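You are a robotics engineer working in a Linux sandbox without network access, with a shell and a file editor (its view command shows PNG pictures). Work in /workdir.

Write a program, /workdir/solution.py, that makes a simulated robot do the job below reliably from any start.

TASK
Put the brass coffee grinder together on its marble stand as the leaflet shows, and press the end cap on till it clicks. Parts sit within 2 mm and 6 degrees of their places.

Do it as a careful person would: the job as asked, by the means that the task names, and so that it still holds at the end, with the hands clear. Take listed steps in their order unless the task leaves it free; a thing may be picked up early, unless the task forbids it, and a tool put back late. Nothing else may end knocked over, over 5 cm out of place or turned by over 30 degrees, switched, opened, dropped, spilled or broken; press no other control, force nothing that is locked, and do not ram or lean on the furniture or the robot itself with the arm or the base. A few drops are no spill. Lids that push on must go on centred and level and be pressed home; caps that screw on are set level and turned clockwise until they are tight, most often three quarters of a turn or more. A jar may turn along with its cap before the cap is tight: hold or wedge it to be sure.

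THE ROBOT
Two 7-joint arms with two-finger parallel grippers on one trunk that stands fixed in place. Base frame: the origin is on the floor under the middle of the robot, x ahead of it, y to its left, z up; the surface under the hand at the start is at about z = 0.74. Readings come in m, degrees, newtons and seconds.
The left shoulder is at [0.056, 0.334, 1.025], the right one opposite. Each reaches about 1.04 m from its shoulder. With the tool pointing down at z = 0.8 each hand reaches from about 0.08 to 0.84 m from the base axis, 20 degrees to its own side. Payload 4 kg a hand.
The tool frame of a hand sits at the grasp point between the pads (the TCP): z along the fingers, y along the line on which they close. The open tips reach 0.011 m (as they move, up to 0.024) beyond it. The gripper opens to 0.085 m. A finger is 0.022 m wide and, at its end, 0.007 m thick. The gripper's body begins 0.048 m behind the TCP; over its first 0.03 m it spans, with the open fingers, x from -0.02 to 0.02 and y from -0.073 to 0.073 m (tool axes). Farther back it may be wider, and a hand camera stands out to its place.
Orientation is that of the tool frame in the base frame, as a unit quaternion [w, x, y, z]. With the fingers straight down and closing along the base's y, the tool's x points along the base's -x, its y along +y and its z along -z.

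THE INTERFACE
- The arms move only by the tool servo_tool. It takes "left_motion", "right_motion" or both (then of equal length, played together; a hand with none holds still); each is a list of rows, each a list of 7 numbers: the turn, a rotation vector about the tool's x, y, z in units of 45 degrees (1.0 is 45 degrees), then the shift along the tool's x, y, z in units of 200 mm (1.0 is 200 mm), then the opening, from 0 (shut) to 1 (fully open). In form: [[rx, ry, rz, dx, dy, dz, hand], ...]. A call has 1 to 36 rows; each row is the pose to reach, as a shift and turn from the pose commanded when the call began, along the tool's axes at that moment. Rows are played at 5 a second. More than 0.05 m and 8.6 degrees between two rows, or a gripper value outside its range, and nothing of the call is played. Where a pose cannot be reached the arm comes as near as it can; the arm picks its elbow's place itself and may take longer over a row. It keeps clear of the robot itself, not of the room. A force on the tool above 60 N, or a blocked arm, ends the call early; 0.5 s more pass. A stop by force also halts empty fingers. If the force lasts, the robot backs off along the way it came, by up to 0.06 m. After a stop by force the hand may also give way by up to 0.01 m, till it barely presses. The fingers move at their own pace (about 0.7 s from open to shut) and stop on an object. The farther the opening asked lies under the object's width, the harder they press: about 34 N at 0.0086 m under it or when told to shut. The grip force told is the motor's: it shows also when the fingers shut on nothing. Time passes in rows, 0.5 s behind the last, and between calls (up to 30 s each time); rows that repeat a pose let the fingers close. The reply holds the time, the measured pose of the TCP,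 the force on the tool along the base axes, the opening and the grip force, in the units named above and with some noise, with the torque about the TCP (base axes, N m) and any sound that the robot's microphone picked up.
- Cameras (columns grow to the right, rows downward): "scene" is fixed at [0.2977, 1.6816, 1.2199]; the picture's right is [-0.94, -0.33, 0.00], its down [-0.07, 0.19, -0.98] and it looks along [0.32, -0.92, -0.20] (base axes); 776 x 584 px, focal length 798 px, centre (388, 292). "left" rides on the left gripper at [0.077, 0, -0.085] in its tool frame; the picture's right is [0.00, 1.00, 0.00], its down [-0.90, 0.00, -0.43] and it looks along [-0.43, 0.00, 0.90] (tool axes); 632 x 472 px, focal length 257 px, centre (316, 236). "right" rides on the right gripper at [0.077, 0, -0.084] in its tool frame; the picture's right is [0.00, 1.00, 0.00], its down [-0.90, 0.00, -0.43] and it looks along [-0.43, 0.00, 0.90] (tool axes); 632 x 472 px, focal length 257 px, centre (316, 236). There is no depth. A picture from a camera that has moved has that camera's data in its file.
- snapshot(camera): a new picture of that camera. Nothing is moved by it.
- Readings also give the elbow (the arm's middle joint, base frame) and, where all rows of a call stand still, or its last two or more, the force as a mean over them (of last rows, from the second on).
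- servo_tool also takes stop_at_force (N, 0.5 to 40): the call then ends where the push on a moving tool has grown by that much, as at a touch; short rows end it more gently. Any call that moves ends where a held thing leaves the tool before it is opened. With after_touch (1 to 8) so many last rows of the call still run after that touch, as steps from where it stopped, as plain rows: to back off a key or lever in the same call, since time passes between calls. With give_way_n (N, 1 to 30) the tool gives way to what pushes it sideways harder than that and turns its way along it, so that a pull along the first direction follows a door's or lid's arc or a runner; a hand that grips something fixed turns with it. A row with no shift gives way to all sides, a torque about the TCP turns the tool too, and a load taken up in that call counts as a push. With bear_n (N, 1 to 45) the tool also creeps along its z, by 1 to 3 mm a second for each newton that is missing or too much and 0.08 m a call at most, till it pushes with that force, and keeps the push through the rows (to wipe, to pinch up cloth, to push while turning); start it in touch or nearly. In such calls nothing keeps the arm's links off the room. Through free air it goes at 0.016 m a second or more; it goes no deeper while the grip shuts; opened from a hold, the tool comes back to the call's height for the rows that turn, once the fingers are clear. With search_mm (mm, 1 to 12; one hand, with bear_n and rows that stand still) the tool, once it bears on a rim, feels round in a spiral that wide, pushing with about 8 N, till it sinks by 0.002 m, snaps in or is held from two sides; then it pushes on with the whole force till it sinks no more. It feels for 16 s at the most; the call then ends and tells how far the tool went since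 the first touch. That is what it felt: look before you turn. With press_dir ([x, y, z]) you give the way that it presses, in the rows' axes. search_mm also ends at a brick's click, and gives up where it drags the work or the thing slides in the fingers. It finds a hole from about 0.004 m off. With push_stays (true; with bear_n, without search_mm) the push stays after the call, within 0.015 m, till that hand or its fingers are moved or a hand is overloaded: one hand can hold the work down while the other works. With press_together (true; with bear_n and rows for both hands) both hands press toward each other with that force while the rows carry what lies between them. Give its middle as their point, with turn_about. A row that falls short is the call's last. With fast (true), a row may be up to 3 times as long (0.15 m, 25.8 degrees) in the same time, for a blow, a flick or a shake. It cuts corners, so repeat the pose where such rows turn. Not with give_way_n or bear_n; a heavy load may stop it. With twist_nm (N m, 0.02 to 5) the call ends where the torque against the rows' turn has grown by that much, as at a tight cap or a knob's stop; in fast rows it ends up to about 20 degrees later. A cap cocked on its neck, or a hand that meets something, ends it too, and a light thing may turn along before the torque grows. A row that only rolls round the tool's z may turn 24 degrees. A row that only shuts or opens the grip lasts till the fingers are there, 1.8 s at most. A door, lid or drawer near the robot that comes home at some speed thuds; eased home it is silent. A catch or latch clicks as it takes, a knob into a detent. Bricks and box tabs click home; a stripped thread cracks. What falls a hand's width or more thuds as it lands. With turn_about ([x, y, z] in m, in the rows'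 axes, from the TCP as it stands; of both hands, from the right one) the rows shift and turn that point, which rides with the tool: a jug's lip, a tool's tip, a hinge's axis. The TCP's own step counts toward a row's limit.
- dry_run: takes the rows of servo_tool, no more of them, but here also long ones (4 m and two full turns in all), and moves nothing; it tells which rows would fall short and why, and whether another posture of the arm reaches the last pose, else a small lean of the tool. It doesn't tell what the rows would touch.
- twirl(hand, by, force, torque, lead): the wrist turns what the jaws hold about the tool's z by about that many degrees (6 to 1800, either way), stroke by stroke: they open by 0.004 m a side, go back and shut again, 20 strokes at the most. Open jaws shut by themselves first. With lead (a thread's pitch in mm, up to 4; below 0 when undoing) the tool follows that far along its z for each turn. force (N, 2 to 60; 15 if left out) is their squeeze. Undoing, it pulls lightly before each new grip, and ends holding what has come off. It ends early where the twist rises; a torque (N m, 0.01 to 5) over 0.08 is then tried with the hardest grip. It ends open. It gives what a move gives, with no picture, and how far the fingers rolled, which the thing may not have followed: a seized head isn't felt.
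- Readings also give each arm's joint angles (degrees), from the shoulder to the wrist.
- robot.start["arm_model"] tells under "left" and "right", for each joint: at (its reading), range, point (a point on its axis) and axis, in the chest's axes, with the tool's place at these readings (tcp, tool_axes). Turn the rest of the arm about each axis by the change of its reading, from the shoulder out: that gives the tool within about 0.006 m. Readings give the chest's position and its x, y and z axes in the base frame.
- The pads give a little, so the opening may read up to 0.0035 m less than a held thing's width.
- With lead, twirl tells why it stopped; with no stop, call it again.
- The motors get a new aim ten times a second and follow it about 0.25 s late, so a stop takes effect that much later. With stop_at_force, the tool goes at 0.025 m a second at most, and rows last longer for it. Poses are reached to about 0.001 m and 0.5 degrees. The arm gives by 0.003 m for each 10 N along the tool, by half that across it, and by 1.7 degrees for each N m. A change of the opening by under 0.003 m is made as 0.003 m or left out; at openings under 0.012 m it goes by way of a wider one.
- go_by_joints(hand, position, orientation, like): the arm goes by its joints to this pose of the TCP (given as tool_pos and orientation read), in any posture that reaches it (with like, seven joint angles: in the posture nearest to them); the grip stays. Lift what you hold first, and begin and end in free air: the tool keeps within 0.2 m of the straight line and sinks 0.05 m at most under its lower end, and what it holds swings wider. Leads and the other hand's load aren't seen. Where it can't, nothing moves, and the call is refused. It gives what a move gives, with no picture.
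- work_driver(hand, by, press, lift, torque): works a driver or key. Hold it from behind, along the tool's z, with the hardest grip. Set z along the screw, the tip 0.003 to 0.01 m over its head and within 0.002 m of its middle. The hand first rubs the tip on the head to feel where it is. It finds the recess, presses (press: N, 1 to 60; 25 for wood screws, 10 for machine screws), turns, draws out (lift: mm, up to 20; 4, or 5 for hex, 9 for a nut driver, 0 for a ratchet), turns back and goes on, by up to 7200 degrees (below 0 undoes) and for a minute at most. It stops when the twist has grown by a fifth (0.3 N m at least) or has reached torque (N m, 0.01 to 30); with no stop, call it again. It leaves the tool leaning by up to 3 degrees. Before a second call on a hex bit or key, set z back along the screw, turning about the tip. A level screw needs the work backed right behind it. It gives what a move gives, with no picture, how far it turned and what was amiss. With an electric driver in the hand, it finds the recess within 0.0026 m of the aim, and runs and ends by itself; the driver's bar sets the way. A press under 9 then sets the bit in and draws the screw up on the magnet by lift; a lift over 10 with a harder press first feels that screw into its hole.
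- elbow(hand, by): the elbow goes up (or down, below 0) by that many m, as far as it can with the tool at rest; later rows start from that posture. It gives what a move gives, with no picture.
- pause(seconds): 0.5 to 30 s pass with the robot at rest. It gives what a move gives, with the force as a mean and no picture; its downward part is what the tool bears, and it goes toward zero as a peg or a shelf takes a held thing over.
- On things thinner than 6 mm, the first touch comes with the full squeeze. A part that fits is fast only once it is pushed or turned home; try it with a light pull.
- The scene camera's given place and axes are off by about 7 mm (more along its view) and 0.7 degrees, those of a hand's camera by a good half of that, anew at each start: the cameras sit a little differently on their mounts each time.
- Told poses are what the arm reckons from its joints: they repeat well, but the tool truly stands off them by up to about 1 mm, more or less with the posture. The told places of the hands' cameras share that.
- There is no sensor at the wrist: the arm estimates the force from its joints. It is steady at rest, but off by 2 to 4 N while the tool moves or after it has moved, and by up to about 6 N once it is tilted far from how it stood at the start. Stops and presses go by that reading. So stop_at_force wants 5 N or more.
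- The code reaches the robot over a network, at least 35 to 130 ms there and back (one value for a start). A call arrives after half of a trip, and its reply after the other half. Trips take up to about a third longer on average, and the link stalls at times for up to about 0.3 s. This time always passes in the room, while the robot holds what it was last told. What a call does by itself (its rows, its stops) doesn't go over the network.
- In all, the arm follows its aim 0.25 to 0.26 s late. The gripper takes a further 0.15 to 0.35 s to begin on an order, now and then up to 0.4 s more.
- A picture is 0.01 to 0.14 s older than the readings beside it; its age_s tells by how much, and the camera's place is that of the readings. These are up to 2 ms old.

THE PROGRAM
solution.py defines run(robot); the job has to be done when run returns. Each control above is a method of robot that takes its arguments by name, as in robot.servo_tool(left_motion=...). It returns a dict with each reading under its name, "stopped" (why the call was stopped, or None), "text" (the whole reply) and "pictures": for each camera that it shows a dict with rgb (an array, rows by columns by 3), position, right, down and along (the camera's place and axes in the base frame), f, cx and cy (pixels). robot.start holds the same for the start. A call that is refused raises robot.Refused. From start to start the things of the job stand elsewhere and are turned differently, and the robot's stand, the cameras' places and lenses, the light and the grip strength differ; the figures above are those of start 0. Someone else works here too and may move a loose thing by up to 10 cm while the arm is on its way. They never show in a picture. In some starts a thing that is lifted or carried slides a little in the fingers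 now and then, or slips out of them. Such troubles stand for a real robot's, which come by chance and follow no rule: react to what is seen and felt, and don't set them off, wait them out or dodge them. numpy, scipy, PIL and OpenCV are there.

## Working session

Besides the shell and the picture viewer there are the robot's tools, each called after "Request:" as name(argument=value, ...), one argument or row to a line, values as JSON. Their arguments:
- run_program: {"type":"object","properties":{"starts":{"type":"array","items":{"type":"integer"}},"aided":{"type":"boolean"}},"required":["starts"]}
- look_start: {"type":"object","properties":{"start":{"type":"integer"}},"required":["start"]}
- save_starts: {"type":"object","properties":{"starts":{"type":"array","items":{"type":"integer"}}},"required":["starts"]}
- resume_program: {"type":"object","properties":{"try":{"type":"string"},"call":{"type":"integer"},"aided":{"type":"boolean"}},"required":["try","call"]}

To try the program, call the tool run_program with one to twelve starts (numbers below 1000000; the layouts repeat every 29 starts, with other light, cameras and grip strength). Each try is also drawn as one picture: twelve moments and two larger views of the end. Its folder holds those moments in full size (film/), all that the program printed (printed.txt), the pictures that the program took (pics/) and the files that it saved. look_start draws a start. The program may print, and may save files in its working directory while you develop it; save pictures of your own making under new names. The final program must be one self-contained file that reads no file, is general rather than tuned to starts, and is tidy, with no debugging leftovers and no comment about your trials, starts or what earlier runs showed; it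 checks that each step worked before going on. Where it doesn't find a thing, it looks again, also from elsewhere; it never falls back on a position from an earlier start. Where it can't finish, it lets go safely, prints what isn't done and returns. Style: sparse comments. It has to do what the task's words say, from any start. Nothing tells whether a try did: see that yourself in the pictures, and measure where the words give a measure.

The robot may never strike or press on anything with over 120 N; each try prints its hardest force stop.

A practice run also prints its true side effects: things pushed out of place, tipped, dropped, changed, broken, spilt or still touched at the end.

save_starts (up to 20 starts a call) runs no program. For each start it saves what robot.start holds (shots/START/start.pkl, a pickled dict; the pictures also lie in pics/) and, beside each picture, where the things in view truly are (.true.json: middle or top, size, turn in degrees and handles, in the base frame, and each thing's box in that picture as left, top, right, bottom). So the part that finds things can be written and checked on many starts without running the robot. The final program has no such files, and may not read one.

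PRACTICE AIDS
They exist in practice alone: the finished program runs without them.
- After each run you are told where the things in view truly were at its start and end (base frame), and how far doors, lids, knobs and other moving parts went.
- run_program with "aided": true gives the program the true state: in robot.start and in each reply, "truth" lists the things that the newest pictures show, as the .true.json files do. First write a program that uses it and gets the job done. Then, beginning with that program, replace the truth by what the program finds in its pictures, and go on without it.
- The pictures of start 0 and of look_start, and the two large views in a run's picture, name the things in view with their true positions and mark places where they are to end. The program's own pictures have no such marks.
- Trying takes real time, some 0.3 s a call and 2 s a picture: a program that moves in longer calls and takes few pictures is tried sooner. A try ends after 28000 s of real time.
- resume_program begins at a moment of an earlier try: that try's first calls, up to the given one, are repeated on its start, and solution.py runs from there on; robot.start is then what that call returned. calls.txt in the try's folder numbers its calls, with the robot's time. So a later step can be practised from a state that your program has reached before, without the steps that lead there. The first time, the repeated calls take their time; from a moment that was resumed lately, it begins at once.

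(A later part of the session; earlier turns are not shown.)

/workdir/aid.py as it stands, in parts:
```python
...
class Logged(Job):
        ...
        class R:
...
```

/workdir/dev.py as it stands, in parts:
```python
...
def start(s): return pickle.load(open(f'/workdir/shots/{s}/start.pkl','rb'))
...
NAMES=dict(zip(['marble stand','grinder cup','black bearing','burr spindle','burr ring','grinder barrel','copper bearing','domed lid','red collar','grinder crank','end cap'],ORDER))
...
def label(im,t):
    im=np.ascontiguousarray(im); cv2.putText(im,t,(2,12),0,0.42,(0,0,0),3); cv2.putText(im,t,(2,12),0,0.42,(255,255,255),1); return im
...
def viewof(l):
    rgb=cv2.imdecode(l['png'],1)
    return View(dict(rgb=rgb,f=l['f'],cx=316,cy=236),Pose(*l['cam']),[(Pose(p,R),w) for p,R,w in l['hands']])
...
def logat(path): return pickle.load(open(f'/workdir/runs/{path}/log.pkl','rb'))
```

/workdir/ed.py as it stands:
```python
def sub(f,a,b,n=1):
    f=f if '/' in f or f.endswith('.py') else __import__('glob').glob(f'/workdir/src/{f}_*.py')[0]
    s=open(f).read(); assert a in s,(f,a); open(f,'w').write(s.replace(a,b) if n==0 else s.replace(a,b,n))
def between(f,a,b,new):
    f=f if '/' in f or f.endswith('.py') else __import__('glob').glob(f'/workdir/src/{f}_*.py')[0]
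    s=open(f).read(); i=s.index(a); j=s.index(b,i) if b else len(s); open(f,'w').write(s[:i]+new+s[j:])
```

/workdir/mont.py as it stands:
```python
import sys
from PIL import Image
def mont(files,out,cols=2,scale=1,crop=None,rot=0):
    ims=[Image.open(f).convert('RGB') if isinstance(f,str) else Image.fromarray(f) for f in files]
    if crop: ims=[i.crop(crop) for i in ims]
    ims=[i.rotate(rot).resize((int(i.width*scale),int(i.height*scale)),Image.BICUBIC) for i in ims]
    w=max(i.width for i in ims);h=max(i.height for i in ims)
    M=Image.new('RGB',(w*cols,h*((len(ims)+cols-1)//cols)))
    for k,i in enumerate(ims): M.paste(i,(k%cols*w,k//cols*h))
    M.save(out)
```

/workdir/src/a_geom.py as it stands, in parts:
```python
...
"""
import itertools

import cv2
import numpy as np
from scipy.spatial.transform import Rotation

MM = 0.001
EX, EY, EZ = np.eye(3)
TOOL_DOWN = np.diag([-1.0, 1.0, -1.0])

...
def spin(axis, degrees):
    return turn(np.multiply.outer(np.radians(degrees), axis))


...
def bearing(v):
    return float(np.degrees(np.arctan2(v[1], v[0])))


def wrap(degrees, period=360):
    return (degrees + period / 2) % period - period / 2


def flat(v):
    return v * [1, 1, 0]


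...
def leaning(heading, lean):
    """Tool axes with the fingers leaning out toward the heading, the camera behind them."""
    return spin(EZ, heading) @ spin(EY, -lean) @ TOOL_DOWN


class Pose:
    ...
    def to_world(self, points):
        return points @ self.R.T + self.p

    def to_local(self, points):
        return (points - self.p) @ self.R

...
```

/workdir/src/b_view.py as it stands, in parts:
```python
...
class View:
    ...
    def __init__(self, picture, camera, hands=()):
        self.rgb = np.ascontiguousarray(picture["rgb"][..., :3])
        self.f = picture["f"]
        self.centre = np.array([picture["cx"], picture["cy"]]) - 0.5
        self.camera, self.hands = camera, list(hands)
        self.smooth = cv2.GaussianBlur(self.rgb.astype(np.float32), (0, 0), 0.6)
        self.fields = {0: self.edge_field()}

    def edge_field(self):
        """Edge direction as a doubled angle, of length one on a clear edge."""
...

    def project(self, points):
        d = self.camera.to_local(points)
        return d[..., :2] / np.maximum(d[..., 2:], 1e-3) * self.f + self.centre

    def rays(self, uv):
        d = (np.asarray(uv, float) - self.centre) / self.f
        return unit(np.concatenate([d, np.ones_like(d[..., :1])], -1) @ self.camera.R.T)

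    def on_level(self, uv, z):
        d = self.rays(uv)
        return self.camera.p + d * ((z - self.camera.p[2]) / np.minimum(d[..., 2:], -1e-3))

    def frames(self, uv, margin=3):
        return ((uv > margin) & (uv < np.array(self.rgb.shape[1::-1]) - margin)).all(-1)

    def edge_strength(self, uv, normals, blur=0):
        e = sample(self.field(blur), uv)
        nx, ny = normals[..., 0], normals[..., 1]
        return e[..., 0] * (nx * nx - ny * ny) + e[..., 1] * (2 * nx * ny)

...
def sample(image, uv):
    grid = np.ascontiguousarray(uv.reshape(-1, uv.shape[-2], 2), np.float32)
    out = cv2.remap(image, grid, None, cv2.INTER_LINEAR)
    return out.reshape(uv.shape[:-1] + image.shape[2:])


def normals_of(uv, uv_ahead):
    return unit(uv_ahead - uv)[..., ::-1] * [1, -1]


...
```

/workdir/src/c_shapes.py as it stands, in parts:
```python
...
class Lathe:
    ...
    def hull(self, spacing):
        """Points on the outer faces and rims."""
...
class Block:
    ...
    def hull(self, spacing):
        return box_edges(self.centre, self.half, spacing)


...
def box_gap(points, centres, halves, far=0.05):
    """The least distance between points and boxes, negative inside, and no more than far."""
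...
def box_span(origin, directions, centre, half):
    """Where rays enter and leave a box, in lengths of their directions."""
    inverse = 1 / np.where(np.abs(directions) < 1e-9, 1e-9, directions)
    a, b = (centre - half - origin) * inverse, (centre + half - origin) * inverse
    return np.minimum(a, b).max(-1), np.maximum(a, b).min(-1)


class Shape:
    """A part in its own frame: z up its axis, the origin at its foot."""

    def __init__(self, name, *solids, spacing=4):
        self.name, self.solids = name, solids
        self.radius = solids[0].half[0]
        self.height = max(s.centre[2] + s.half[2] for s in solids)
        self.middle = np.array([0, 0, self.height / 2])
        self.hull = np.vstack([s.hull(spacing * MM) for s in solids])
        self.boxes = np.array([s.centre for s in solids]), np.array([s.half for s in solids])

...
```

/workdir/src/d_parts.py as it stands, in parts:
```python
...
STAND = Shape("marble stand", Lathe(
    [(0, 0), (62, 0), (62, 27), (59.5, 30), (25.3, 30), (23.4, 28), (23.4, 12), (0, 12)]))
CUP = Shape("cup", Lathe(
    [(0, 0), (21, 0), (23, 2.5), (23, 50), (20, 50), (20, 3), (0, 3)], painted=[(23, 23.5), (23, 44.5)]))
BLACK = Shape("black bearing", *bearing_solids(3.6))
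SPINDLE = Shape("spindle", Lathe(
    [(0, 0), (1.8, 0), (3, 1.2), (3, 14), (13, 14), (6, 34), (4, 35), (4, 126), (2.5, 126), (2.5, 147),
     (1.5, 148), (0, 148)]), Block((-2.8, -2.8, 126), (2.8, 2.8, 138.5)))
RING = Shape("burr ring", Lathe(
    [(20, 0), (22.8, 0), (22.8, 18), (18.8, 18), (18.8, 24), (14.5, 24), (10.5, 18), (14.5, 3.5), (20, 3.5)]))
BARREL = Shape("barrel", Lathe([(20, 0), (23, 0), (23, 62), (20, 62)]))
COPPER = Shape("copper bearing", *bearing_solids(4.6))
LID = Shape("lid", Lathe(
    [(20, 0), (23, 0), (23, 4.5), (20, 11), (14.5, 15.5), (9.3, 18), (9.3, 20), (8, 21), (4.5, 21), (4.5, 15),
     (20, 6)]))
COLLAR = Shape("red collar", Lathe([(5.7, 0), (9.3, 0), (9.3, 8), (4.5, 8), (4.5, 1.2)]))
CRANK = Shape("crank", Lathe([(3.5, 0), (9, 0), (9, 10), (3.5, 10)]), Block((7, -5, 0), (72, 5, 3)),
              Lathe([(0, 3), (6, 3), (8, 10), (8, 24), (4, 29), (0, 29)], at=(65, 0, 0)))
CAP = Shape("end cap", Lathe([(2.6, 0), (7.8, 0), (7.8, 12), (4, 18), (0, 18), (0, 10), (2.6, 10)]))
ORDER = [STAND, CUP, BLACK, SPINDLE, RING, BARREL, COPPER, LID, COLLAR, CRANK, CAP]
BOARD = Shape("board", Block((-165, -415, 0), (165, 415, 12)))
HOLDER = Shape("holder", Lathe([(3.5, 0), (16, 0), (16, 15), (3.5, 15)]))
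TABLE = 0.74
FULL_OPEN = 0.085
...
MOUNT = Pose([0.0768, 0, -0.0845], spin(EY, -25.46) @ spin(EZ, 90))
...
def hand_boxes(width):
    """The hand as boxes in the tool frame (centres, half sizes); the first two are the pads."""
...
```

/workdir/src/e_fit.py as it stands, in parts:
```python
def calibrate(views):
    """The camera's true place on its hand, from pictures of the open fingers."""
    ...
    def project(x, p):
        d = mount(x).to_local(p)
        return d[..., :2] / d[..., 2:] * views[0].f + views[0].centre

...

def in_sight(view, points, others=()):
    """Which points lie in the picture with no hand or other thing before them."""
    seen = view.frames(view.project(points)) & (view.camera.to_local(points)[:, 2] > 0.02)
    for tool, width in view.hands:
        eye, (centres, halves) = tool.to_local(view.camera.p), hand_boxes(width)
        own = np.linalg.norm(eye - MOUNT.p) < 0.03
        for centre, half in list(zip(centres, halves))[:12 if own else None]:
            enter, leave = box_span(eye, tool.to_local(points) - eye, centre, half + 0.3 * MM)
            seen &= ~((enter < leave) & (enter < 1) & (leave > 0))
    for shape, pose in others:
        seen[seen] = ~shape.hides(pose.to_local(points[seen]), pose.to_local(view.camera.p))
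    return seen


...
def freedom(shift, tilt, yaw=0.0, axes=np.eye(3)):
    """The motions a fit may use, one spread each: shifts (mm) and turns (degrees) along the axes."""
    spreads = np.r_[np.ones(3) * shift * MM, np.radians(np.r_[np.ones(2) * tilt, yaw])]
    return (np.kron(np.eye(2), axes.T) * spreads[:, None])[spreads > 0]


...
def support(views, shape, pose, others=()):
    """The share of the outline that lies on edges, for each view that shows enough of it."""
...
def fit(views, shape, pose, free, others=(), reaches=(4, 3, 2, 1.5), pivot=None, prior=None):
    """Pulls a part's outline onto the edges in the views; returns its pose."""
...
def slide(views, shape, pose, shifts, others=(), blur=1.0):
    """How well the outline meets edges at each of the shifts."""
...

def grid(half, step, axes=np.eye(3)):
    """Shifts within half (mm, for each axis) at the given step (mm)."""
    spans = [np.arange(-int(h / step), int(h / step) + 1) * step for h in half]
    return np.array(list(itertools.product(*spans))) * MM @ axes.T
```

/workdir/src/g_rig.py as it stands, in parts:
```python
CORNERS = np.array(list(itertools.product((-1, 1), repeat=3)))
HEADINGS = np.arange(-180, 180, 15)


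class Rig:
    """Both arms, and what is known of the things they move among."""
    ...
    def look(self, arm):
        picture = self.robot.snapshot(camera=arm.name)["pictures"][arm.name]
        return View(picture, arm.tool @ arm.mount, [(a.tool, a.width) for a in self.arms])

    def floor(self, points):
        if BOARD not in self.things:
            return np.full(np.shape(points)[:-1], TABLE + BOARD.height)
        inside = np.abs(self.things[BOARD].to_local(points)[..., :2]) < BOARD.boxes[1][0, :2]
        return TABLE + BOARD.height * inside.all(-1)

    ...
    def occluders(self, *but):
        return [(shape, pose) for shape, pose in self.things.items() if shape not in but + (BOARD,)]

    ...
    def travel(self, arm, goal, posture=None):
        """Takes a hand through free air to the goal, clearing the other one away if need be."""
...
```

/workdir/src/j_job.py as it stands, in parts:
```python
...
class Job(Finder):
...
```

View /tmp/a.png

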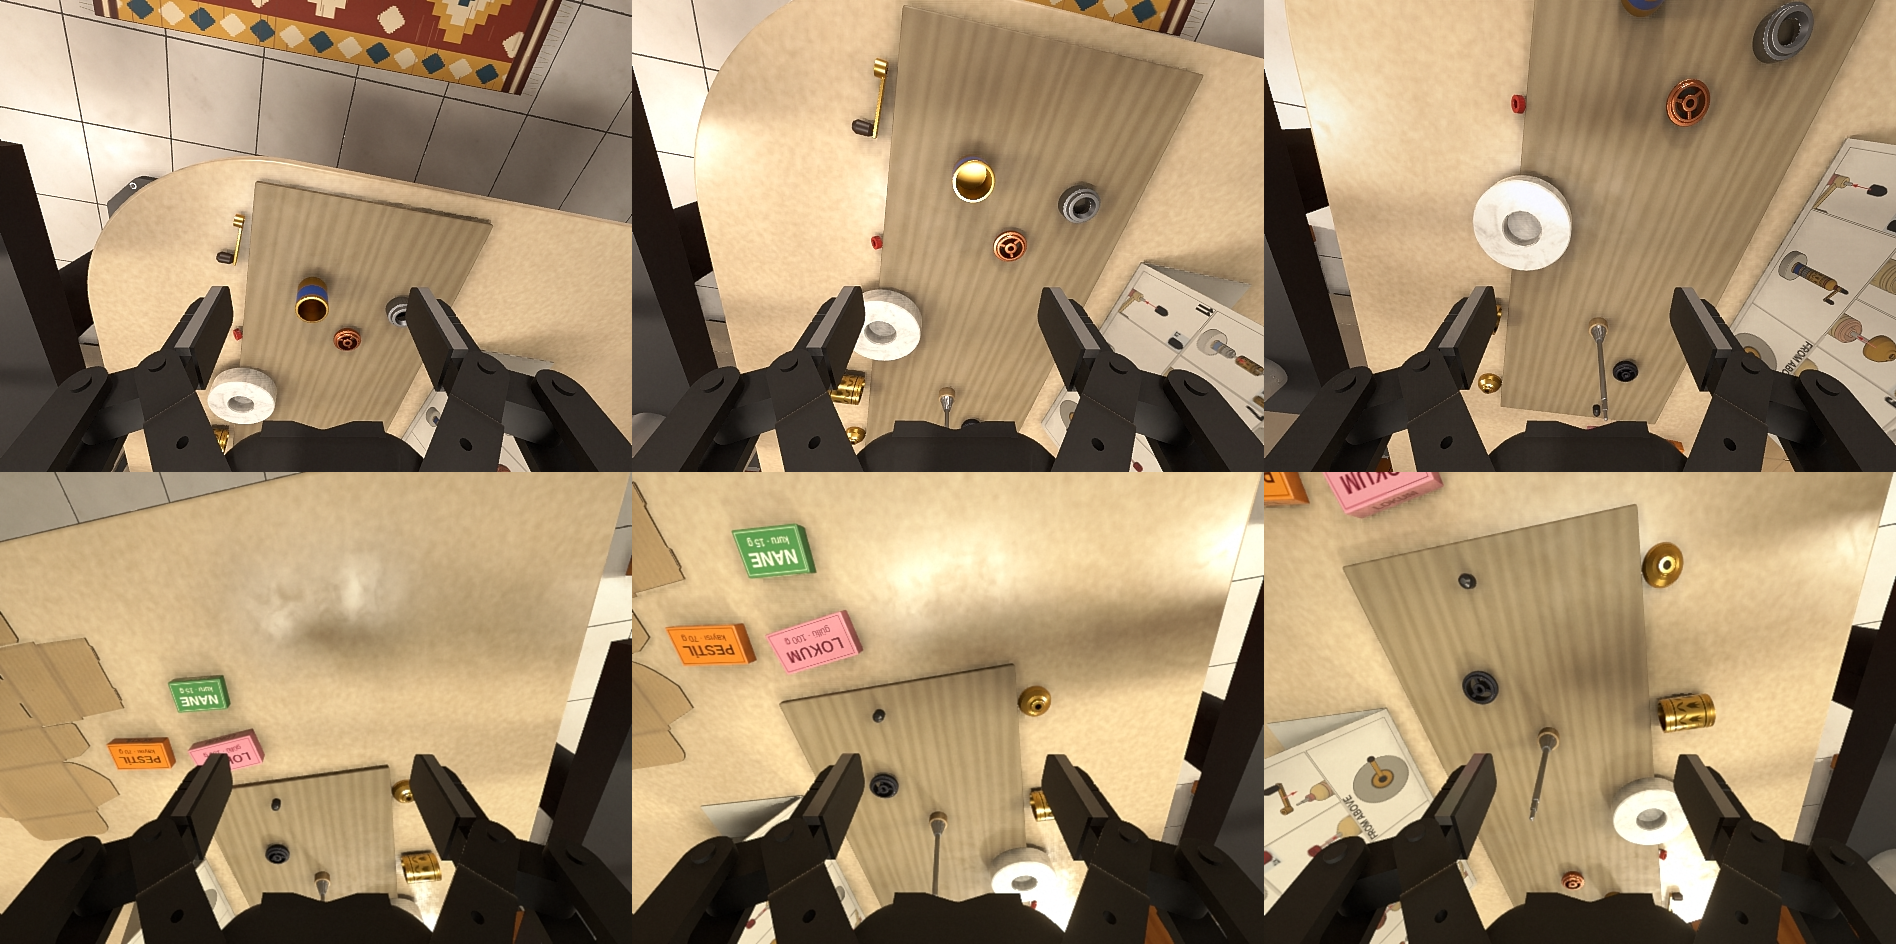

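View /tmp/b.png

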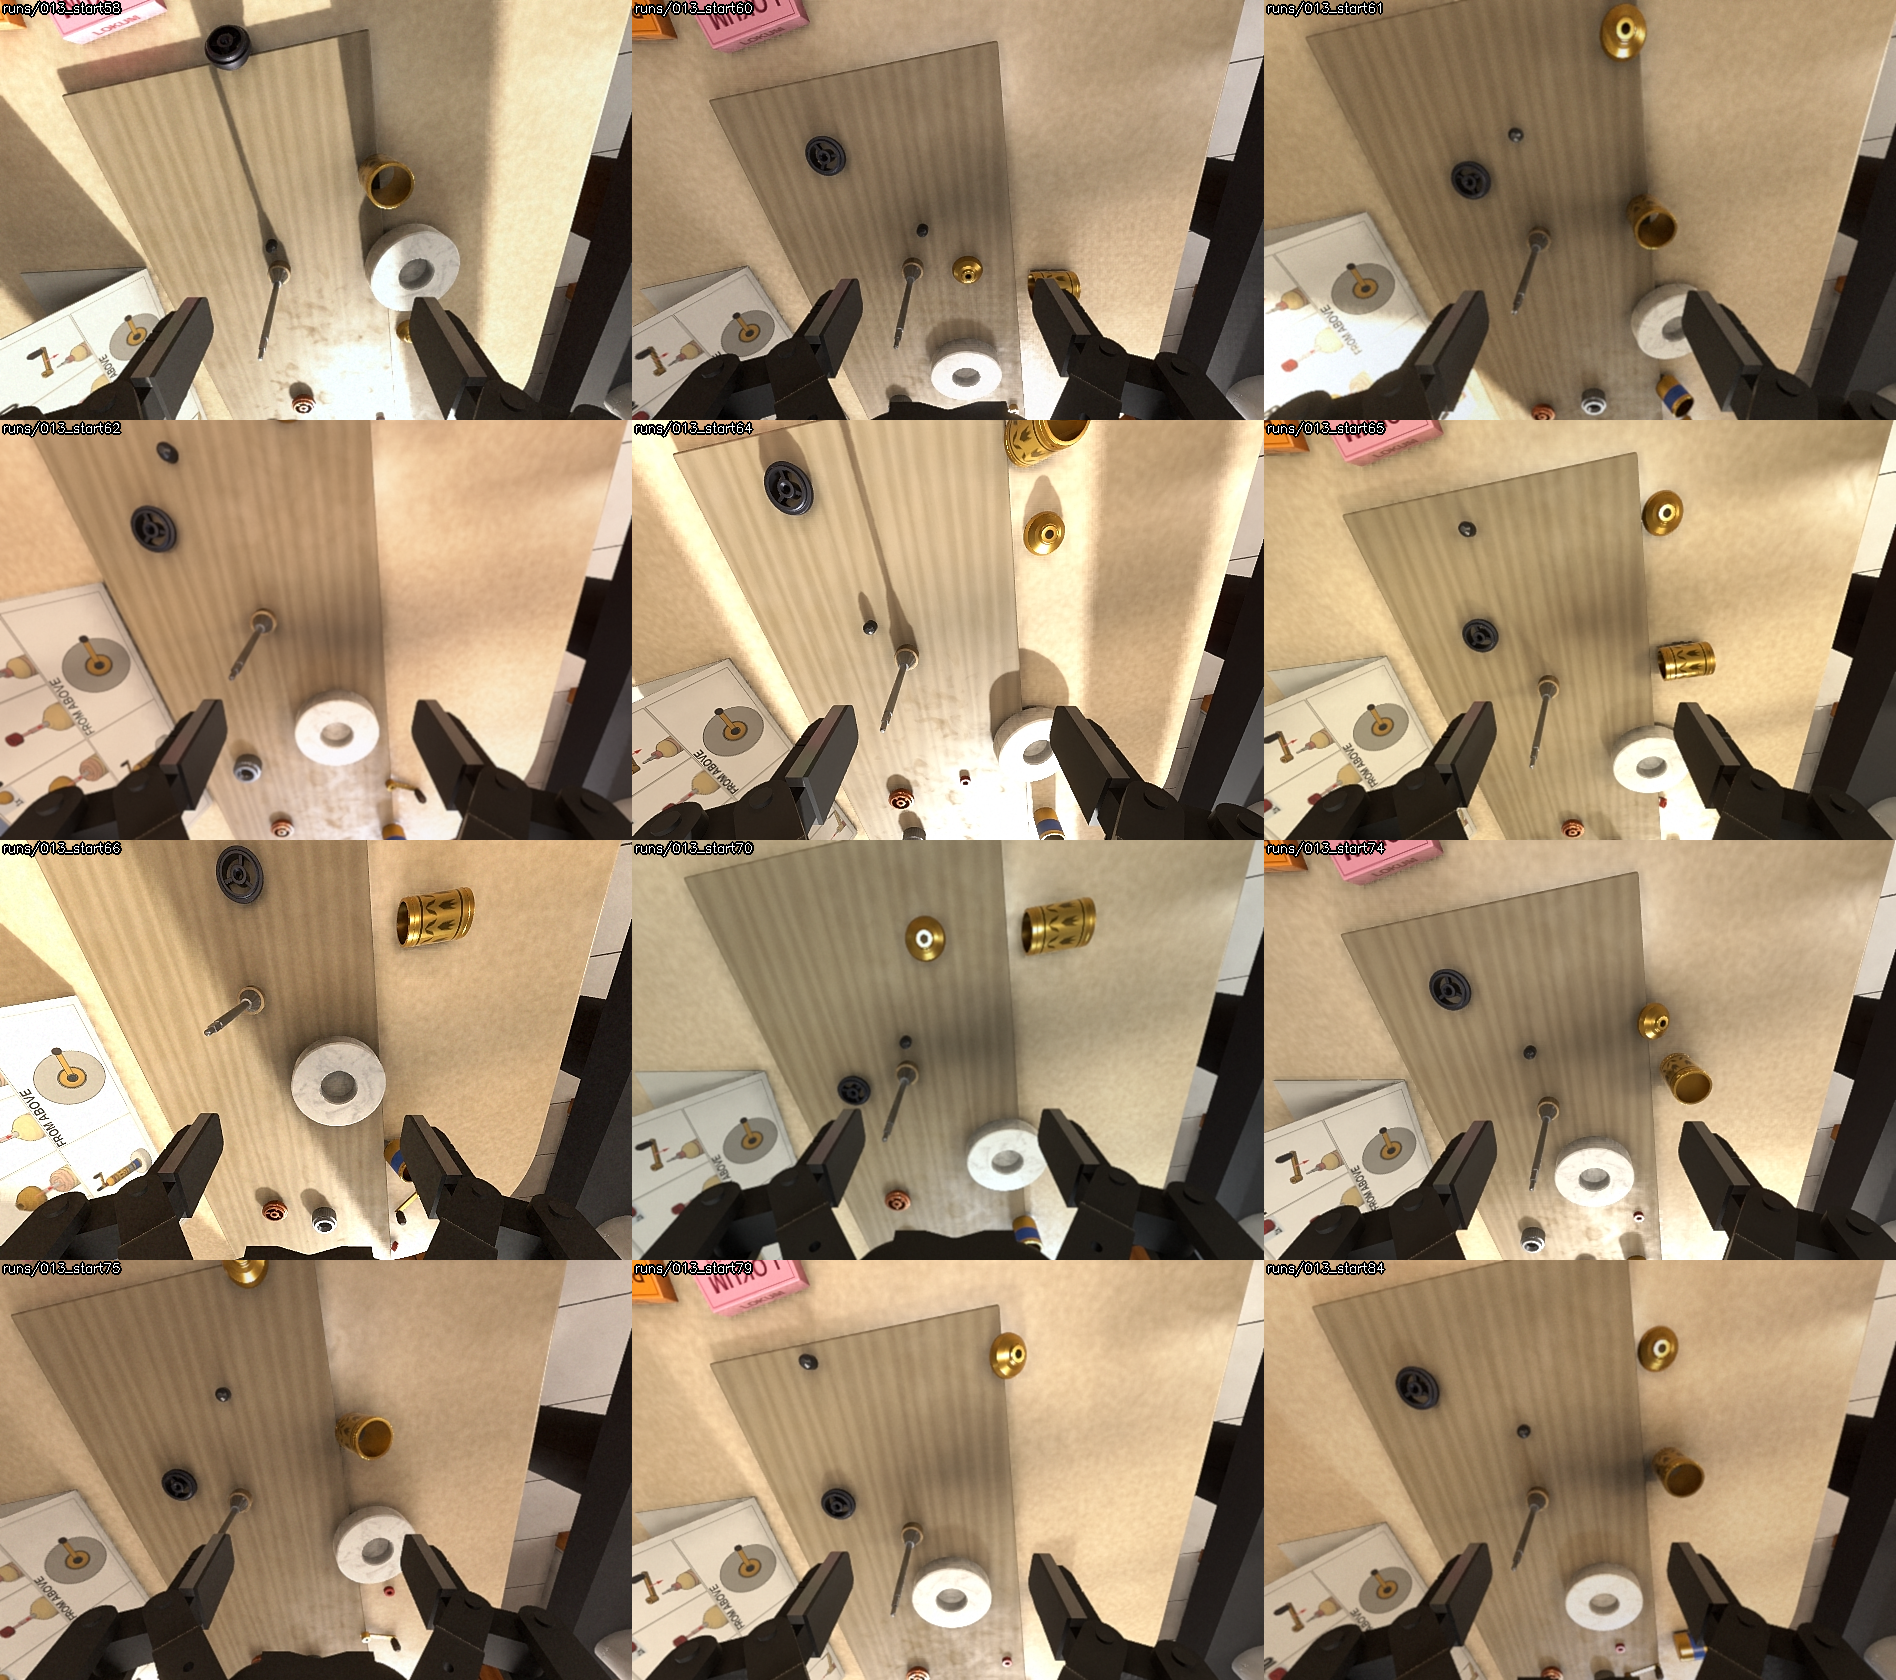

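```bash
cd /workdir && cat > t11.py <<'E'
from dev import *
def tpose(t,sh):
    c=np.array(t['centre']); R=spin(EZ,t['yaw'] if sh in (CRANK,SPINDLE) else 0)
    c[2]=t['foot_top_z'][0]
    return Pose(c-R@[0.032*(sh is CRANK),0,0],R)
def feats(v):
    g=np.log(v.smooth+6); return np.dstack([g[...,0]-g[...,1],g[...,1]-g[...,2],g.mean(2)])
if __name__=='__main__':
  out={s.name:[] for s in ORDER}; out['bg']=[]
  for d in sorted(glob.glob('runs/013_*')):
    log=logat(d.split('/')[1]); T={}
    for l in log: T.update(l['truth'])
    for l in log:
        v=viewof(l); F=feats(v)
        uv=np.array(list(itertools.product(range(4,632,8),range(4,472,8))),float); P=v.on_level(uv,0.75)
        ok=(P[:,0]>0.38)&(P[:,0]<0.88)&(abs(P[:,1])<0.55)&in_sight(v,P)
        S=sample(F,uv[ok]); bg=np.median(S,0); out['bg'].append(S-bg)
        for k,sh in NAMES.items():
            if T[k]['tilt']>1: continue
            p=tpose(T[k],sh); H=p.to_world(sh.hull)
            if not in_sight(v,H).all(): continue
            p=fit([v],sh,p,freedom([3,3,0.5],0)); m=np.zeros(F.shape[:2],np.uint8)
            for s in sh.solids: cv2.fillConvexPoly(m,cv2.convexHull(v.project(p.to_world(s.hull(0.004))).round().astype(np.int32)),1)
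            if sh is SPINDLE: m[:]=0; cv2.line(m,*[tuple(v.project(p.to_world(z*EZ)).round().astype(int)) for z in (0.02,0.14)],1,5)
            m=cv2.erode(m,np.ones((3,3))); out[sh.name].append(F[m>0]-bg)
    print(d,bg)
  pickle.dump(out,open('/tmp/col.pkl','wb'))
  ims=[]
  for ax in ((0,1),(2,1)):
   for n,L in out.items():
    X=np.vstack(L); r=[(-1,1.6),(-1.2,2.2),(-2.6,1)]
    H=np.histogram2d(X[:,ax[1]],X[:,ax[0]],150,[r[ax[1]],r[ax[0]]])[0][::-1]; H=np.log1p(H/len(X)*2e4); im=cv2.applyColorMap((H/H.max()*255).astype(np.uint8),cv2.COLORMAP_JET)[...,::-1]
    im=cv2.resize(im,(300,300),interpolation=0)
    for t in np.arange(-2.5,2.3,0.5):
        c=(255,255,255) if t==0 else (120,120,120)
        x=int((t-r[ax[0]][0])/np.ptp(r[ax[0]])*300); y=300-int((t-r[ax[1]][0])/np.ptp(r[ax[1]])*300); cv2.line(im,(x,0),(x,300),c); cv2.line(im,(0,y),(300,y),c)
    ims.append(label(im,n+str(ax)))
    if ax==(0,1): print(n,len(L),np.percentile([np.median(x,0) for x in L if len(x)],[0,10,50,90,100],axis=0).T.round(2).tolist())
  mont(ims,'/tmp/a.png',6)
E
python t11.py
```

```text
runs/013_start58 [0.13 0.23 5.05]
runs/013_start60 [0.15 0.22 4.87]
runs/013_start61 [0.17 0.29 4.53]
runs/013_start62 [0.19 0.23 5.15]
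runs/013_start64 [0.14 0.23 5.2 ]
runs/013_start65 [0.15 0.31 5.03]
runs/013_start66 [0.16 0.26 5.27]
runs/013_start70 [0.09 0.21 4.97]
runs/013_start74 [0.13 0.23 4.88]
runs/013_start75 [0.19 0.26 4.84]
runs/013_start79 [0.15 0.24 5.01]
runs/013_start84 [0.18 0.28 4.91]
marble stand 30 [[-0.21, -0.14, -0.12, -0.09, -0.09], [-0.28, -0.22, -0.18, -0.17, -0.15], [0.13, 0.27, 0.4, 0.55, 0.6]]
cup 20 [[0.01, 0.06, 0.17, 0.23, 0.27], [0.01, 0.12, 0.47, 0.77, 0.86], [-1.11, -0.93, -0.69, -0.39, -0.18]]
black bearing 36 [[-0.09, -0.08, -0.05, -0.03, 0.01], [-0.26, -0.25, -0.22, -0.19, -0.18], [-1.54, -1.36, -1.24, -1.01, -0.87]]
spindle 28 [[-0.05, -0.03, -0.0, 0.02, 0.05], [-0.13, -0.08, -0.03, 0.01, 0.04], [-0.89, -0.79, -0.66, -0.43, -0.13]]
burr ring 41 [[-0.11, -0.1, -0.07, -0.04, -0.02], [-0.24, -0.2, -0.17, -0.13, -0.06], [-0.87, -0.73, -0.41, -0.13, 0.13]]
barrel 11 [[0.13, 0.14, 0.2, 0.22, 0.23], [0.4, 0.41, 0.62, 0.68, 0.75], [-1.09, -1.04, -0.86, -0.46, -0.46]]
copper bearing 51 [[-0.01, 0.15, 0.41, 0.45, 0.49], [-0.12, 0.02, 0.23, 0.3, 0.39], [-1.11, -0.82, -0.67, -0.31, -0.09]]
lid 29 [[0.09, 0.13, 0.17, 0.2, 0.22], [0.3, 0.44, 0.61, 0.68, 0.69], [-0.87, -0.79, -0.63, -0.46, -0.08]]
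red collar 43 [[-0.12, 0.01, 0.59, 0.85, 0.89], [-0.28, -0.21, -0.1, 0.0, 0.03], [-0.69, -0.55, -0.32, -0.02, 0.34]]
crank 20 [[-0.11, -0.08, 0.06, 0.15, 0.15], [-0.17, -0.1, 0.34, 0.5, 0.54], [-0.64, -0.51, -0.13, 0.29, 0.47]]
end cap 49 [[-0.07, -0.04, -0.0, 0.03, 0.16], [-0.17, -0.13, -0.06, -0.0, 0.07], [-1.66, -1.45, -1.21, -0.81, -0.36]]
bg 84 [[0.0, 0.0, 0.0, 0.0, 0.0], [0.0, 0.0, 0.0, 0.0, 0.0], [-0.0, 0.0, 0.0, 0.0, 0.0]]
```

View /tmp/a.png

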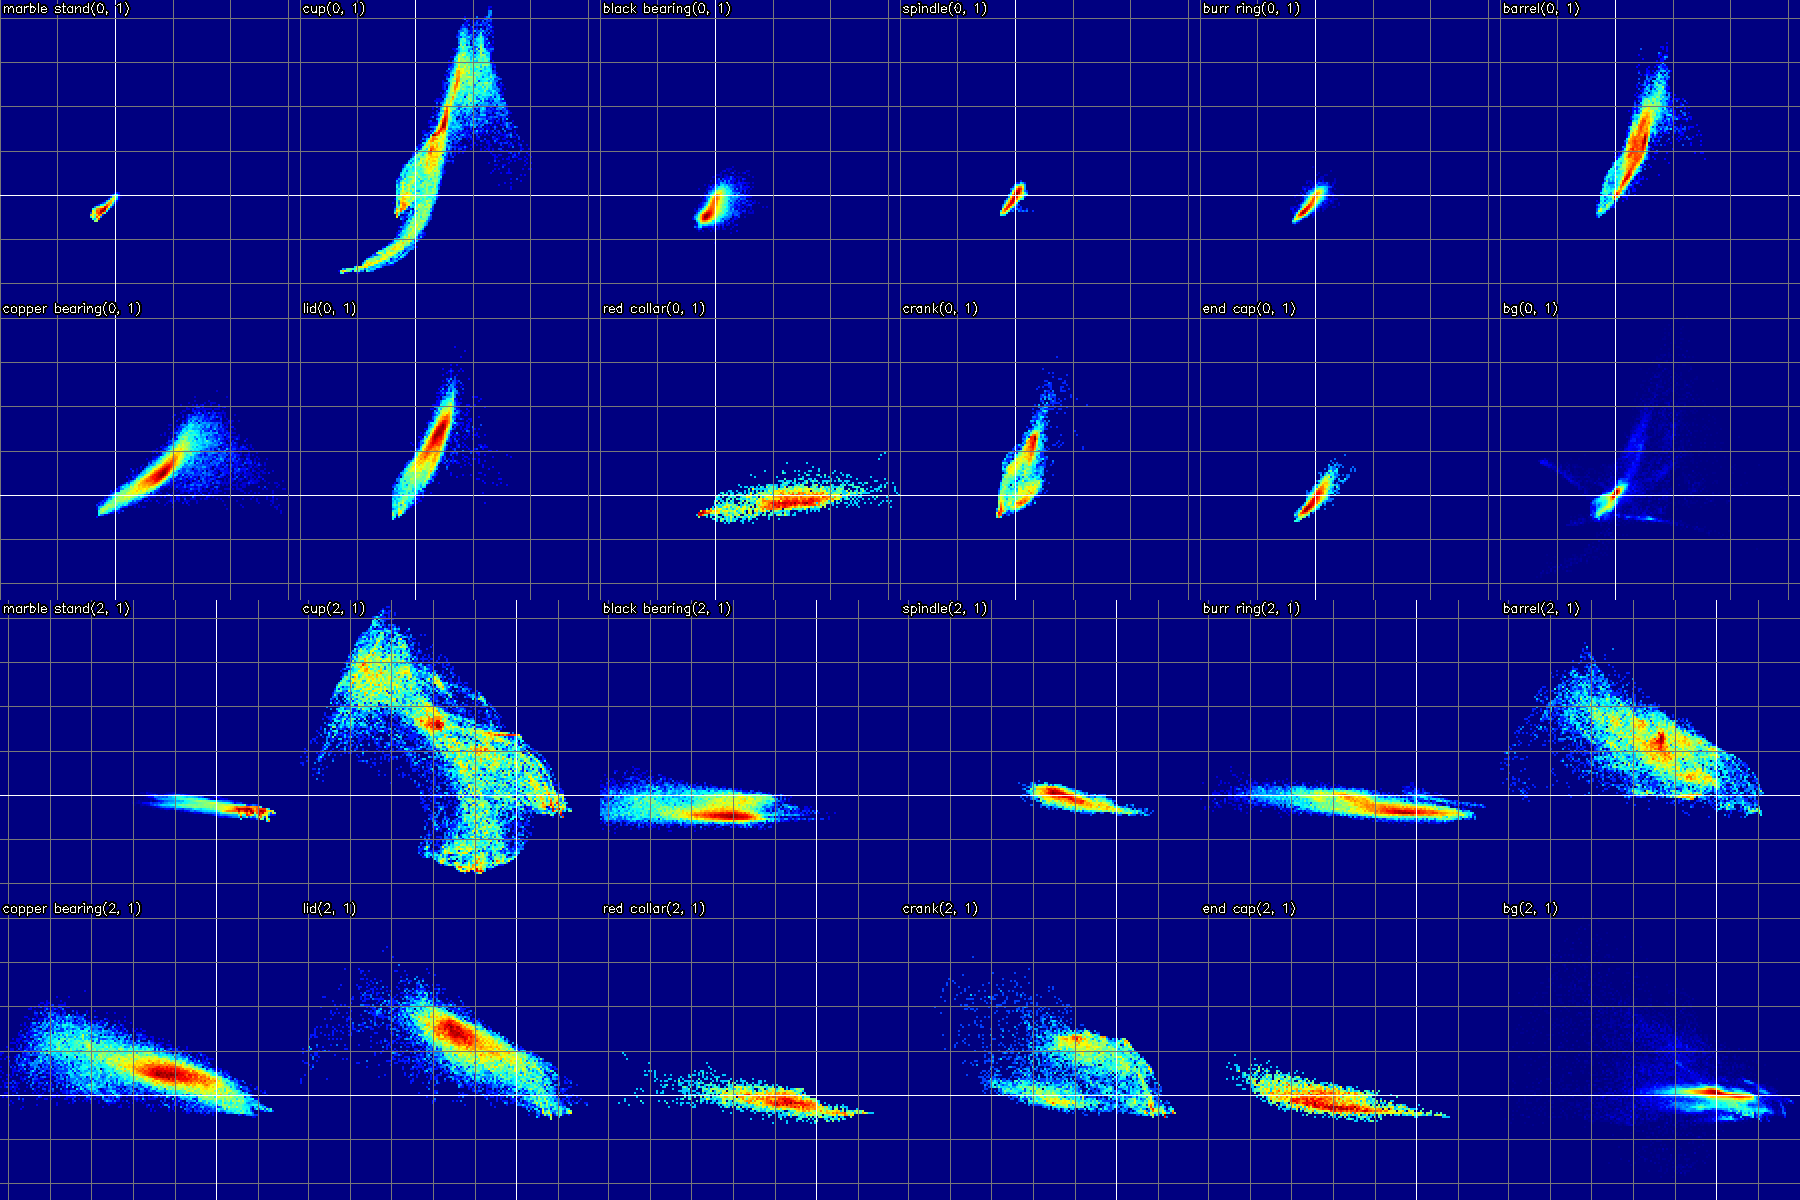

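```bash
cd /workdir && python - <<'E'
from ed import *
sub('a','import itertools\n','import functools\nimport itertools\n')
sub('a','''def flat(v):''','''def ramp(x, low, high):
    return np.clip((x - low) / (high - low), 0, 1)


def flat(v):''')
sub('b','''    def project(self, points):''','''    @functools.cached_property
    def pixel_rays(self):
        rows, columns = np.indices(self.rgb.shape[:2])
        return self.rays(np.dstack([columns, rows]))

    @functools.cached_property
    def hand_range(self):
        """For each pixel, how far away a hand blocks the view."""
        ranges = np.full(self.rgb.shape[:2], 9.0, np.float32)
        for tool, width in self.hands:
            eye, (centres, halves) = tool.to_local(self.camera.p), hand_boxes(width)
            own = np.linalg.norm(eye - MOUNT.p) < 0.03
            for centre, half in list(zip(centres, halves + 0.3 * MM))[:12 if own else None]:
                corners = tool.to_world(centre + half * CORNERS)
                if self.camera.to_local(corners)[:, 2].max() > 0:
                    uv = np.clip(self.project(corners), 0, 1000).astype(int)
                    window = np.s_[uv[:, 1].min():uv[:, 1].max() + 2, uv[:, 0].min():uv[:, 0].max() + 2]
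                    enter, leave = box_span(eye, self.pixel_rays[window] @ tool.R, centre, half)
                    ranges[window] = np.minimum(ranges[window], np.where((enter < leave) & (leave > 0), enter, 9))
        return ranges

    @functools.cached_property
    def paints(self):
        """How much each pixel looks like each material, taking the table as the neutral colour."""
        r, g, b = np.moveaxis(np.log(self.smooth + 6), 2, 0)
        colour = np.dstack([r - g, g - b, (r + g + b) / 3])
        ground = self.on_level(self.project(self.camera.p + self.pixel_rays[::6, ::6]), TABLE)
        table = (np.abs(ground[..., :2] - [0.62, 0]) < [0.27, 0.6]).all(-1) & (self.hand_range[::6, ::6] > 1)
        colour -= np.median(colour[::6, ::6][table | (table.sum() < 50)], 0)
        red, yellow, light = np.moveaxis(colour, 2, 0)
        vivid, hue = ramp(np.hypot(red, yellow), 0.15, 0.4), np.degrees(np.arctan2(yellow, red))

        def hued(middle, spread):
            return vivid * np.exp(-(wrap(hue - middle) / spread) ** 4)

        warm, grey = hued(40, 75), ramp(-red - yellow, -0.05, 0.3) * ramp(-red - yellow, 0.9, 0.6)
        dark = ramp(-light, -0.3, 1.5) * (1 - warm)
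        return {"gold": hued(85, 32), "copper": hued(30, 24), "red": hued(-12, 22), "dark": dark,
                "blue": hued(-115, 40) * ramp(-red - yellow, 0.5, 0.8), "vivid": vivid * (1 - hued(-125, 30)),
                "grey": grey, "white": grey * ramp(light, -0.9, -0.3)}

    def paint(self, shape):
        """The part's colours and a weight that is zero on the hands, premultiplied."""
        if shape not in self.painted:
            free = (self.hand_range > 1).astype(np.float32)
            mix = sum(share * self.paints[name] for name, share in shape.colours.items())
            self.painted[shape] = np.dstack([mix * free, free]).astype(np.float32)
        return self.painted[shape]

    def project(self, points):''')
sub('b','self.fields = {0: self.edge_field()}','self.fields, self.painted = {0: self.edge_field()}, {}')
sub('a','TOOL_DOWN = np','CORNERS = np.array(list(itertools.product((-1, 1), repeat=3)))\nHEADINGS = np.arange(-180, 180, 15)\nTOOL_DOWN = np')
sub('g','''CORNERS = np.array(list(itertools.product((-1, 1), repeat=3)))
HEADINGS = np.arange(-180, 180, 15)


''','')
between('e','def in_sight','    for shape, pose in others','''def in_sight(view, points, others=()):
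    """Which points lie in the picture with no hand or other thing before them."""
    uv = view.project(points)
    seen = view.frames(uv) & (view.camera.to_local(points)[:, 2] > 0.02)
    u, v = np.rint(uv[seen]).astype(int).T
    seen[seen] = np.linalg.norm(points[seen] - view.camera.p, axis=1) < view.hand_range[v, u]
''')
sub('c','''    def __init__(self, name, *solids, spacing=4):
        self.name, self.solids = name, solids''','''    def __init__(self, name, colours, *solids):
        self.name, self.colours, self.solids = name, colours, solids''')
sub('c','''        self.middle = np.array([0, 0, self.height / 2])
        self.hull = np.vstack([s.hull(spacing * MM) for s in solids])
''','''        self.hull = np.vstack([s.hull(4 * MM) for s in solids])
        self.middle = (self.hull.min(0) + self.hull.max(0)).round(3) / 2
        self.pieces = [h[ConvexHull(h).vertices] for h in (s.hull(7 * MM) for s in solids)]
''')
sub('a','from scipy.spatial.transform','from scipy.spatial import ConvexHull\nfrom scipy.spatial.transform')
for n,c in [('marble stand','white=1'),('cup','gold=0.9, blue=1.8'),('black bearing','dark=1.2'),('spindle','dark=2'),('burr ring','grey=0.7, dark=0.7'),('barrel','gold=1, blue=-2'),('copper bearing','copper=1.2'),('lid','gold=1, blue=-2'),('red collar','red=1.2'),('crank','gold=1, dark=0.7'),('end cap','dark=1.5'),('board',''),('holder','')]:
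    sub('d',f'Shape("{n}", ',f'Shape("{n}", dict({c}), ' if c else f'Shape("{n}", {{}}, ')
sub('e','def grid(half','''def contrast(views, shape, pose, shifts):
    """How much more of the part's colours lies within its silhouette than around it, at each shift."""
    total, weight, middle = np.zeros(len(shifts)), 0.1, pose.to_world(shape.middle)
    for view in views:
        centre, distance = view.project(middle), np.linalg.norm(middle - view.camera.p)
        if not view.frames(centre, -10):
            continue
        pieces = [view.project(pose.to_world(piece)) for piece in shape.pieces]
        cell = min(np.sqrt(np.ptp(np.vstack(pieces), axis=0).prod()) / 16, 3)
        corner = np.vstack(pieces).min(0) - 5 * cell
        mask = np.zeros(np.minimum((np.vstack(pieces).max(0) - corner)[::-1] / cell + 6, 150).astype(int), np.uint8)
        for piece in pieces:
            cv2.fillConvexPoly(mask, cv2.convexHull(np.rint((piece - corner) / cell).astype(np.int32)), 1)
        offsets = corner + view.project(middle + shifts)[:, None] - centre
        means, shares = [], []
        for region in (mask, cv2.dilate(mask, np.ones((7, 7))) - mask):
            uv = np.argwhere(region)[:, ::-1] * cell
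            paint, free = sample(view.paint(shape), offsets + uv[::len(uv) // 200 + 1]).mean(1).T
            means, shares = means + [paint / (free + 1e-3)], shares + [free]
        share = ramp(np.minimum(*shares), 0.3, 1) * (0.3 / distance) ** 2
        total, weight = total + share * (means[0] - means[1]), weight + share
    return total / weight


def grid(half''')
E
cat > src/i_find.py <<'E'
SEARCH_ORDER = [STAND, CUP, BARREL, BLACK, COPPER, RING, LID, CRANK, SPINDLE, COLLAR, CAP]
SURE = 0.75


def mosaic(views, points, layer):
    """The mean of what the views show at the points, and how many of them do."""
    total = sum(sample(layer(view), view.project(points)) for view in views)
    return total[..., 0] / (total[..., 1] + 0.01), total[..., 1]


class Finder(Planner):
    """Finds the things on the table."""

    def note(self, *a):
        pass

    def overview(self, arm, ys):
        views = []
        for y in ys:
            arm.opening = FULL_OPEN
            self.travel(arm, Pose([0.6, y, 0.99], leaning(-80 * arm.side, 0)))
            views.append(self.look(arm))
        return views

    def find_board(self, views):
        pose, shifts = Pose([0.68, 0, TABLE]), grid((130, 200, 0), 2.5)
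        scores = np.zeros(len(shifts))
        outline = BOARD.outline(np.array([0, 0, 1]), 0.03)
        outline = outline[outline[:, 2] > BOARD.height - MM]
        for side in itertools.product((0, 1), (-1, 1)):
            edge = outline[np.isclose(outline[:, side[0]] * side[1], BOARD.boxes[1][0, side[0]])]
            points, total, weight = pose.to_world(edge[:, :3]) + shifts[:, None], 0, 3
            for view in views:
                uv = view.project(points)
                seen = sample(view.hand_range, uv) > 8
                total += (view.edge_strength(uv, normals_of(uv, view.project(points + edge[:, 3:6] * MM)), 1.0) * seen).sum(1)
                weight += seen.sum(1)
            scores += total / weight
        pose = fit(views, BOARD, pose + shifts[scores.argmax()], freedom([3, 3, 0], 0, 1))
        return pose

    def table_grid(self):
        """Places on and around the board."""
        x, y = np.meshgrid(np.arange(-0.33, 0.21, 0.004), np.arange(-0.6, 0.52, 0.004), indexing="ij")
        points = self.things[BOARD].to_world(np.dstack([x, y, 0 * x]))
        points[..., 2] = self.floor(points)
        return points

    def likely_spots(self, views, shape, near, reach):
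        """The places that are most of the part's colour and not taken by something else."""
        points = self.table_grid() + min(shape.height / 2, shape.radius) * EZ
        paint, seen = mosaic(views, points, lambda view: view.paint(shape))
        seen, size = np.minimum(seen, 1), shape.radius / 0.004 * (1.5 if shape is CRANK else 0.6)
        inner, outer = (cv2.GaussianBlur(paint * seen, (0, 0), s) / (cv2.GaussianBlur(seen, (0, 0), s) + 0.05)
                        for s in (size, 2.5 * size))
        heat = inner - outer
        peaks = (heat == cv2.dilate(heat, np.ones((7, 7)))) & (heat > 0.02) & (seen > 0.5)
        peaks &= np.linalg.norm(flat(points - near), axis=2) < reach
        spots = points[peaks][np.argsort(-heat[peaks])]
        return [spot for spot in spots[:25] if not self.taken(shape, spot)][:4]

    def taken(self, shape, point):
        return any(box_gap(pose.to_local(point[None]), *other.boxes) < 4 * MM
                   for other, pose in self.occluders(shape, HOLDER))

    def board_edge(self, point):
        """How far a point is inside the board's nearest edge, and the way out over it."""
        board = self.things[BOARD]
        local = board.to_local(point)[:2]
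        inside = BOARD.boxes[1][0, :2] - np.abs(local)
        k = inside.argmin()
        return inside[k], np.sign(local[k]) * board.R[:, k]

    def stances(self, shape, spot):
        """The ways a part can stand, lean on the board's edge or lie at a spot, in groups."""
        def resting(R, floor=None):
            pose = Pose(spot - R @ shape.middle, R)
            hull = pose.to_world(shape.hull)
            return pose + -(hull[:, 2] - (floor or self.floor(hull))).min() * EZ

        inside, outward = self.board_edge(spot)
        floors = [TABLE, TABLE + BOARD.height] if abs(inside) < 0.012 else [self.floor(spot)]
        upright = [spin(EZ, yaw) for yaw in (HEADINGS if shape is CRANK else [0])]
        lying = [spin(EZ, yaw) @ spin(EX, roll) for yaw in HEADINGS for roll in (90, -90)[:1 + (shape is CRANK)]]
        groups = [[resting(R, floor) for R in upright for floor in floors]]
        if -np.abs(shape.hull[:, :2]).max() - 0.012 < inside < 0.008:
            tilts = (12,) if shape in (CRANK, STAND) else (12, 24, 36, 48)
            groups.append([resting(spin(np.cross(EZ, outward), tilt) @ R) for R in upright for tilt in tilts])
        if shape is not STAND:
            groups.append([resting(R, self.floor(spot)) for R in lying])
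            groups.append([resting(R @ spin(EX, 180), self.floor(spot)) for R in upright[:shape is not CRANK]])
        return groups

    def snap(self, views, shape, pose, shifts):
        """Fits a part near a pose; returns a score and the pose."""
        others = self.occluders(shape)
        others = [o for o in others if np.linalg.norm(o[1].p - pose.p) < 0.15]
        scores = slide(views, shape, pose, shifts, others, 1.0) + 0.5 * contrast(views, shape, pose, shifts)
        pose = pose + shifts[scores.argmax()]
        level = min(pose.tilt, 180 - pose.tilt) < 0.1
        yaw = 8 if shape in (CRANK, SPINDLE) or not level else 0
        pose = fit(views, shape, pose, freedom([3, 3, 0.3] if level else 3, 0 if level else 6, yaw), others)
        shares = support(views, shape, pose, others)
        return np.sum(shares) / (len(shares) + 0.1) + 0.7 * contrast(views, shape, pose, np.zeros((1, 3)))[0], pose

    def identify(self, views, shape, spot):
        """The best fitting stance of the part about a spot: score and pose."""
        views = sorted((v for v in views if in_sight(v, spot[None])[0]), key=lambda v: np.linalg.norm(v.camera.p - spot))[:3]
        wide, found = grid((16, 16, 0), 4 if shape.radius > 0.01 else 2.5), []
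        for k, group in enumerate(self.stances(shape, spot)):
            scores = np.array([contrast(views, shape, pose, wide) for pose in group])
            for n in np.argsort(-scores.max(1))[:3] if group else []:
                if scores[n].max() > 0.05:
                    pose = group[n] + wide[scores[n].argmax()]
                    score, pose = self.snap(views, shape, pose, grid((5, 5, 0), 1))
                    found.append((score - 0.03 * (k > 0) - 0.03 * (pose.tilt > 120), pose))
        return max(found, key=lambda option: option[0], default=(0, None))

    def search(self, views, shape, near=np.zeros(3), reach=9.0):
        found = [self.identify(views, shape, spot) for spot in self.likely_spots(views, shape, near, reach)]
        found = [(s, pose) for s, pose in found if pose and not self.taken(shape, pose.to_world(shape.middle))]
        self.note('search', shape.name, sorted(round(float(s), 2) for s, _ in found)[::-1])
        return max(found, key=lambda option: option[0], default=(0, None))
E
cat > t12.py <<'E'
from dev import *
class Dummy:
    def __init__(s): s.start=start(0)
def survey_views(path):
    log=logat(path); T={}
    for l in log: T.update(l['truth'])
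    views=[viewof(l) for l in log[:7]]
    for a,vs in (('left',views[:3]),('right',views[3:])):
        m,sc=calibrate(vs)
        for v in vs: v.camera=v.hands[a=='right'][0]@m
    return views,T
def one(path,show=False):
    views,T=survey_views(path); J=Job(Dummy()); t=time.time(); notes={}
    J.note=lambda *a: notes.__setitem__(a[1],a[2])
    b=J.things[BOARD]=J.find_board(views); sp=np.array(T['burr spindle']['centre'])
    out=[f"{path} board {((b.p-sp-[0.015,0.16,0])[:2]*1000).round(1)} {bearing(b.R[:,0]):.1f} {np.round(support(views,BOARD,b),2)} {time.time()-t:.1f}s"]
    ims=[]
    for sh in SEARCH_ORDER:
        if sh is SPINDLE: continue
        t=time.time(); s,p=J.search(views,sh); tr=T[[k for k in NAMES if NAMES[k] is sh][0]]
        if p is None: out.append(f'   !! {sh.name} none'); continue
        J.things[sh]=p; e=(p.to_world(sh.middle)-tr['centre'])*1000
        bad=np.linalg.norm(e)>5 or abs(p.tilt-tr['tilt'])>6
        ye=wrap(bearing(p.R[:,0])-tr['yaw']) if sh is CRANK else 0
        if bad or show or abs(ye)>5 or s<0.8 or (len(notes[sh.name])>1 and notes[sh.name][1]>s-0.2): out.append(f"   {'!!' if bad else '  '} {sh.name:15s} {notes[sh.name]} err {e.round(1)} tilt {p.tilt:.0f}/{tr['tilt']} yaw {ye:.0f} {time.time()-t:.1f}s")
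    return '\n'.join(out)
if __name__=='__main__':
    paths=[p.split('/')[1] for a in sys.argv[1:] for p in sorted(glob.glob(f'runs/{a}'))]
    if len(paths)==1: print(one(paths[0],True))
    else:
        import multiprocessing as mp
        with mp.Pool(2) as P:
            for r in P.imap(one,paths): print(r,flush=True)
E
export OMP_NUM_THREADS=1; time python t12.py 013_start65
```

```text
013_start65 board [-0.1  1. ] -0.1 [0.45 0.28 0.37 0.55 0.54 0.47 0.43] 1.5s
      marble stand    [1.01, 0.18, 0.16, 0.16] err [ 0.1 -0.6  0.3] tilt 0/0 yaw 0 1.2s
      cup             [0.84, 0.75, 0.62, 0.45] err [-0. -1.  0.] tilt 0/0 yaw 0 1.0s
      barrel          [0.99, 0.63, 0.42] err [-0.3  1.  -1.5] tilt 89/90 yaw 0 0.8s
      black bearing   [0.85, 0.37, 0.24, 0.18] err [ 0.3  0.1 -0.1] tilt 0/0 yaw 0 1.4s
      copper bearing  [0.97, 0.23, 0.15] err [-0.5 -1.7 -0.1] tilt 0/0 yaw 0 0.9s
      burr ring       [0.84, 0.45, 0.45, 0.39] err [-0.6 -1.7 -0.1] tilt 0/0 yaw 0 0.7s
      lid             [0.95, 0.47, 0.26, 0.19] err [0.5 0.7 0.4] tilt 0/0 yaw 0 1.1s
   !! crank           [0.4, 0.4, 0.32, 0.19] err [ -2.2 -12.4  -0.1] tilt 83/87 yaw -1 2.1s
      red collar      [1.09, 0.47, 0.44, 0.28] err [ 0.  -0.5 -0.2] tilt 49/49 yaw 0 0.7s
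      end cap         [0.94, 0.43, 0.42] err [ 0.4  0.3 -0. ] tilt 0/0 yaw 0 0.7s
real	0m13.172s
user	0m12.792s
sys	0m0.330s
```

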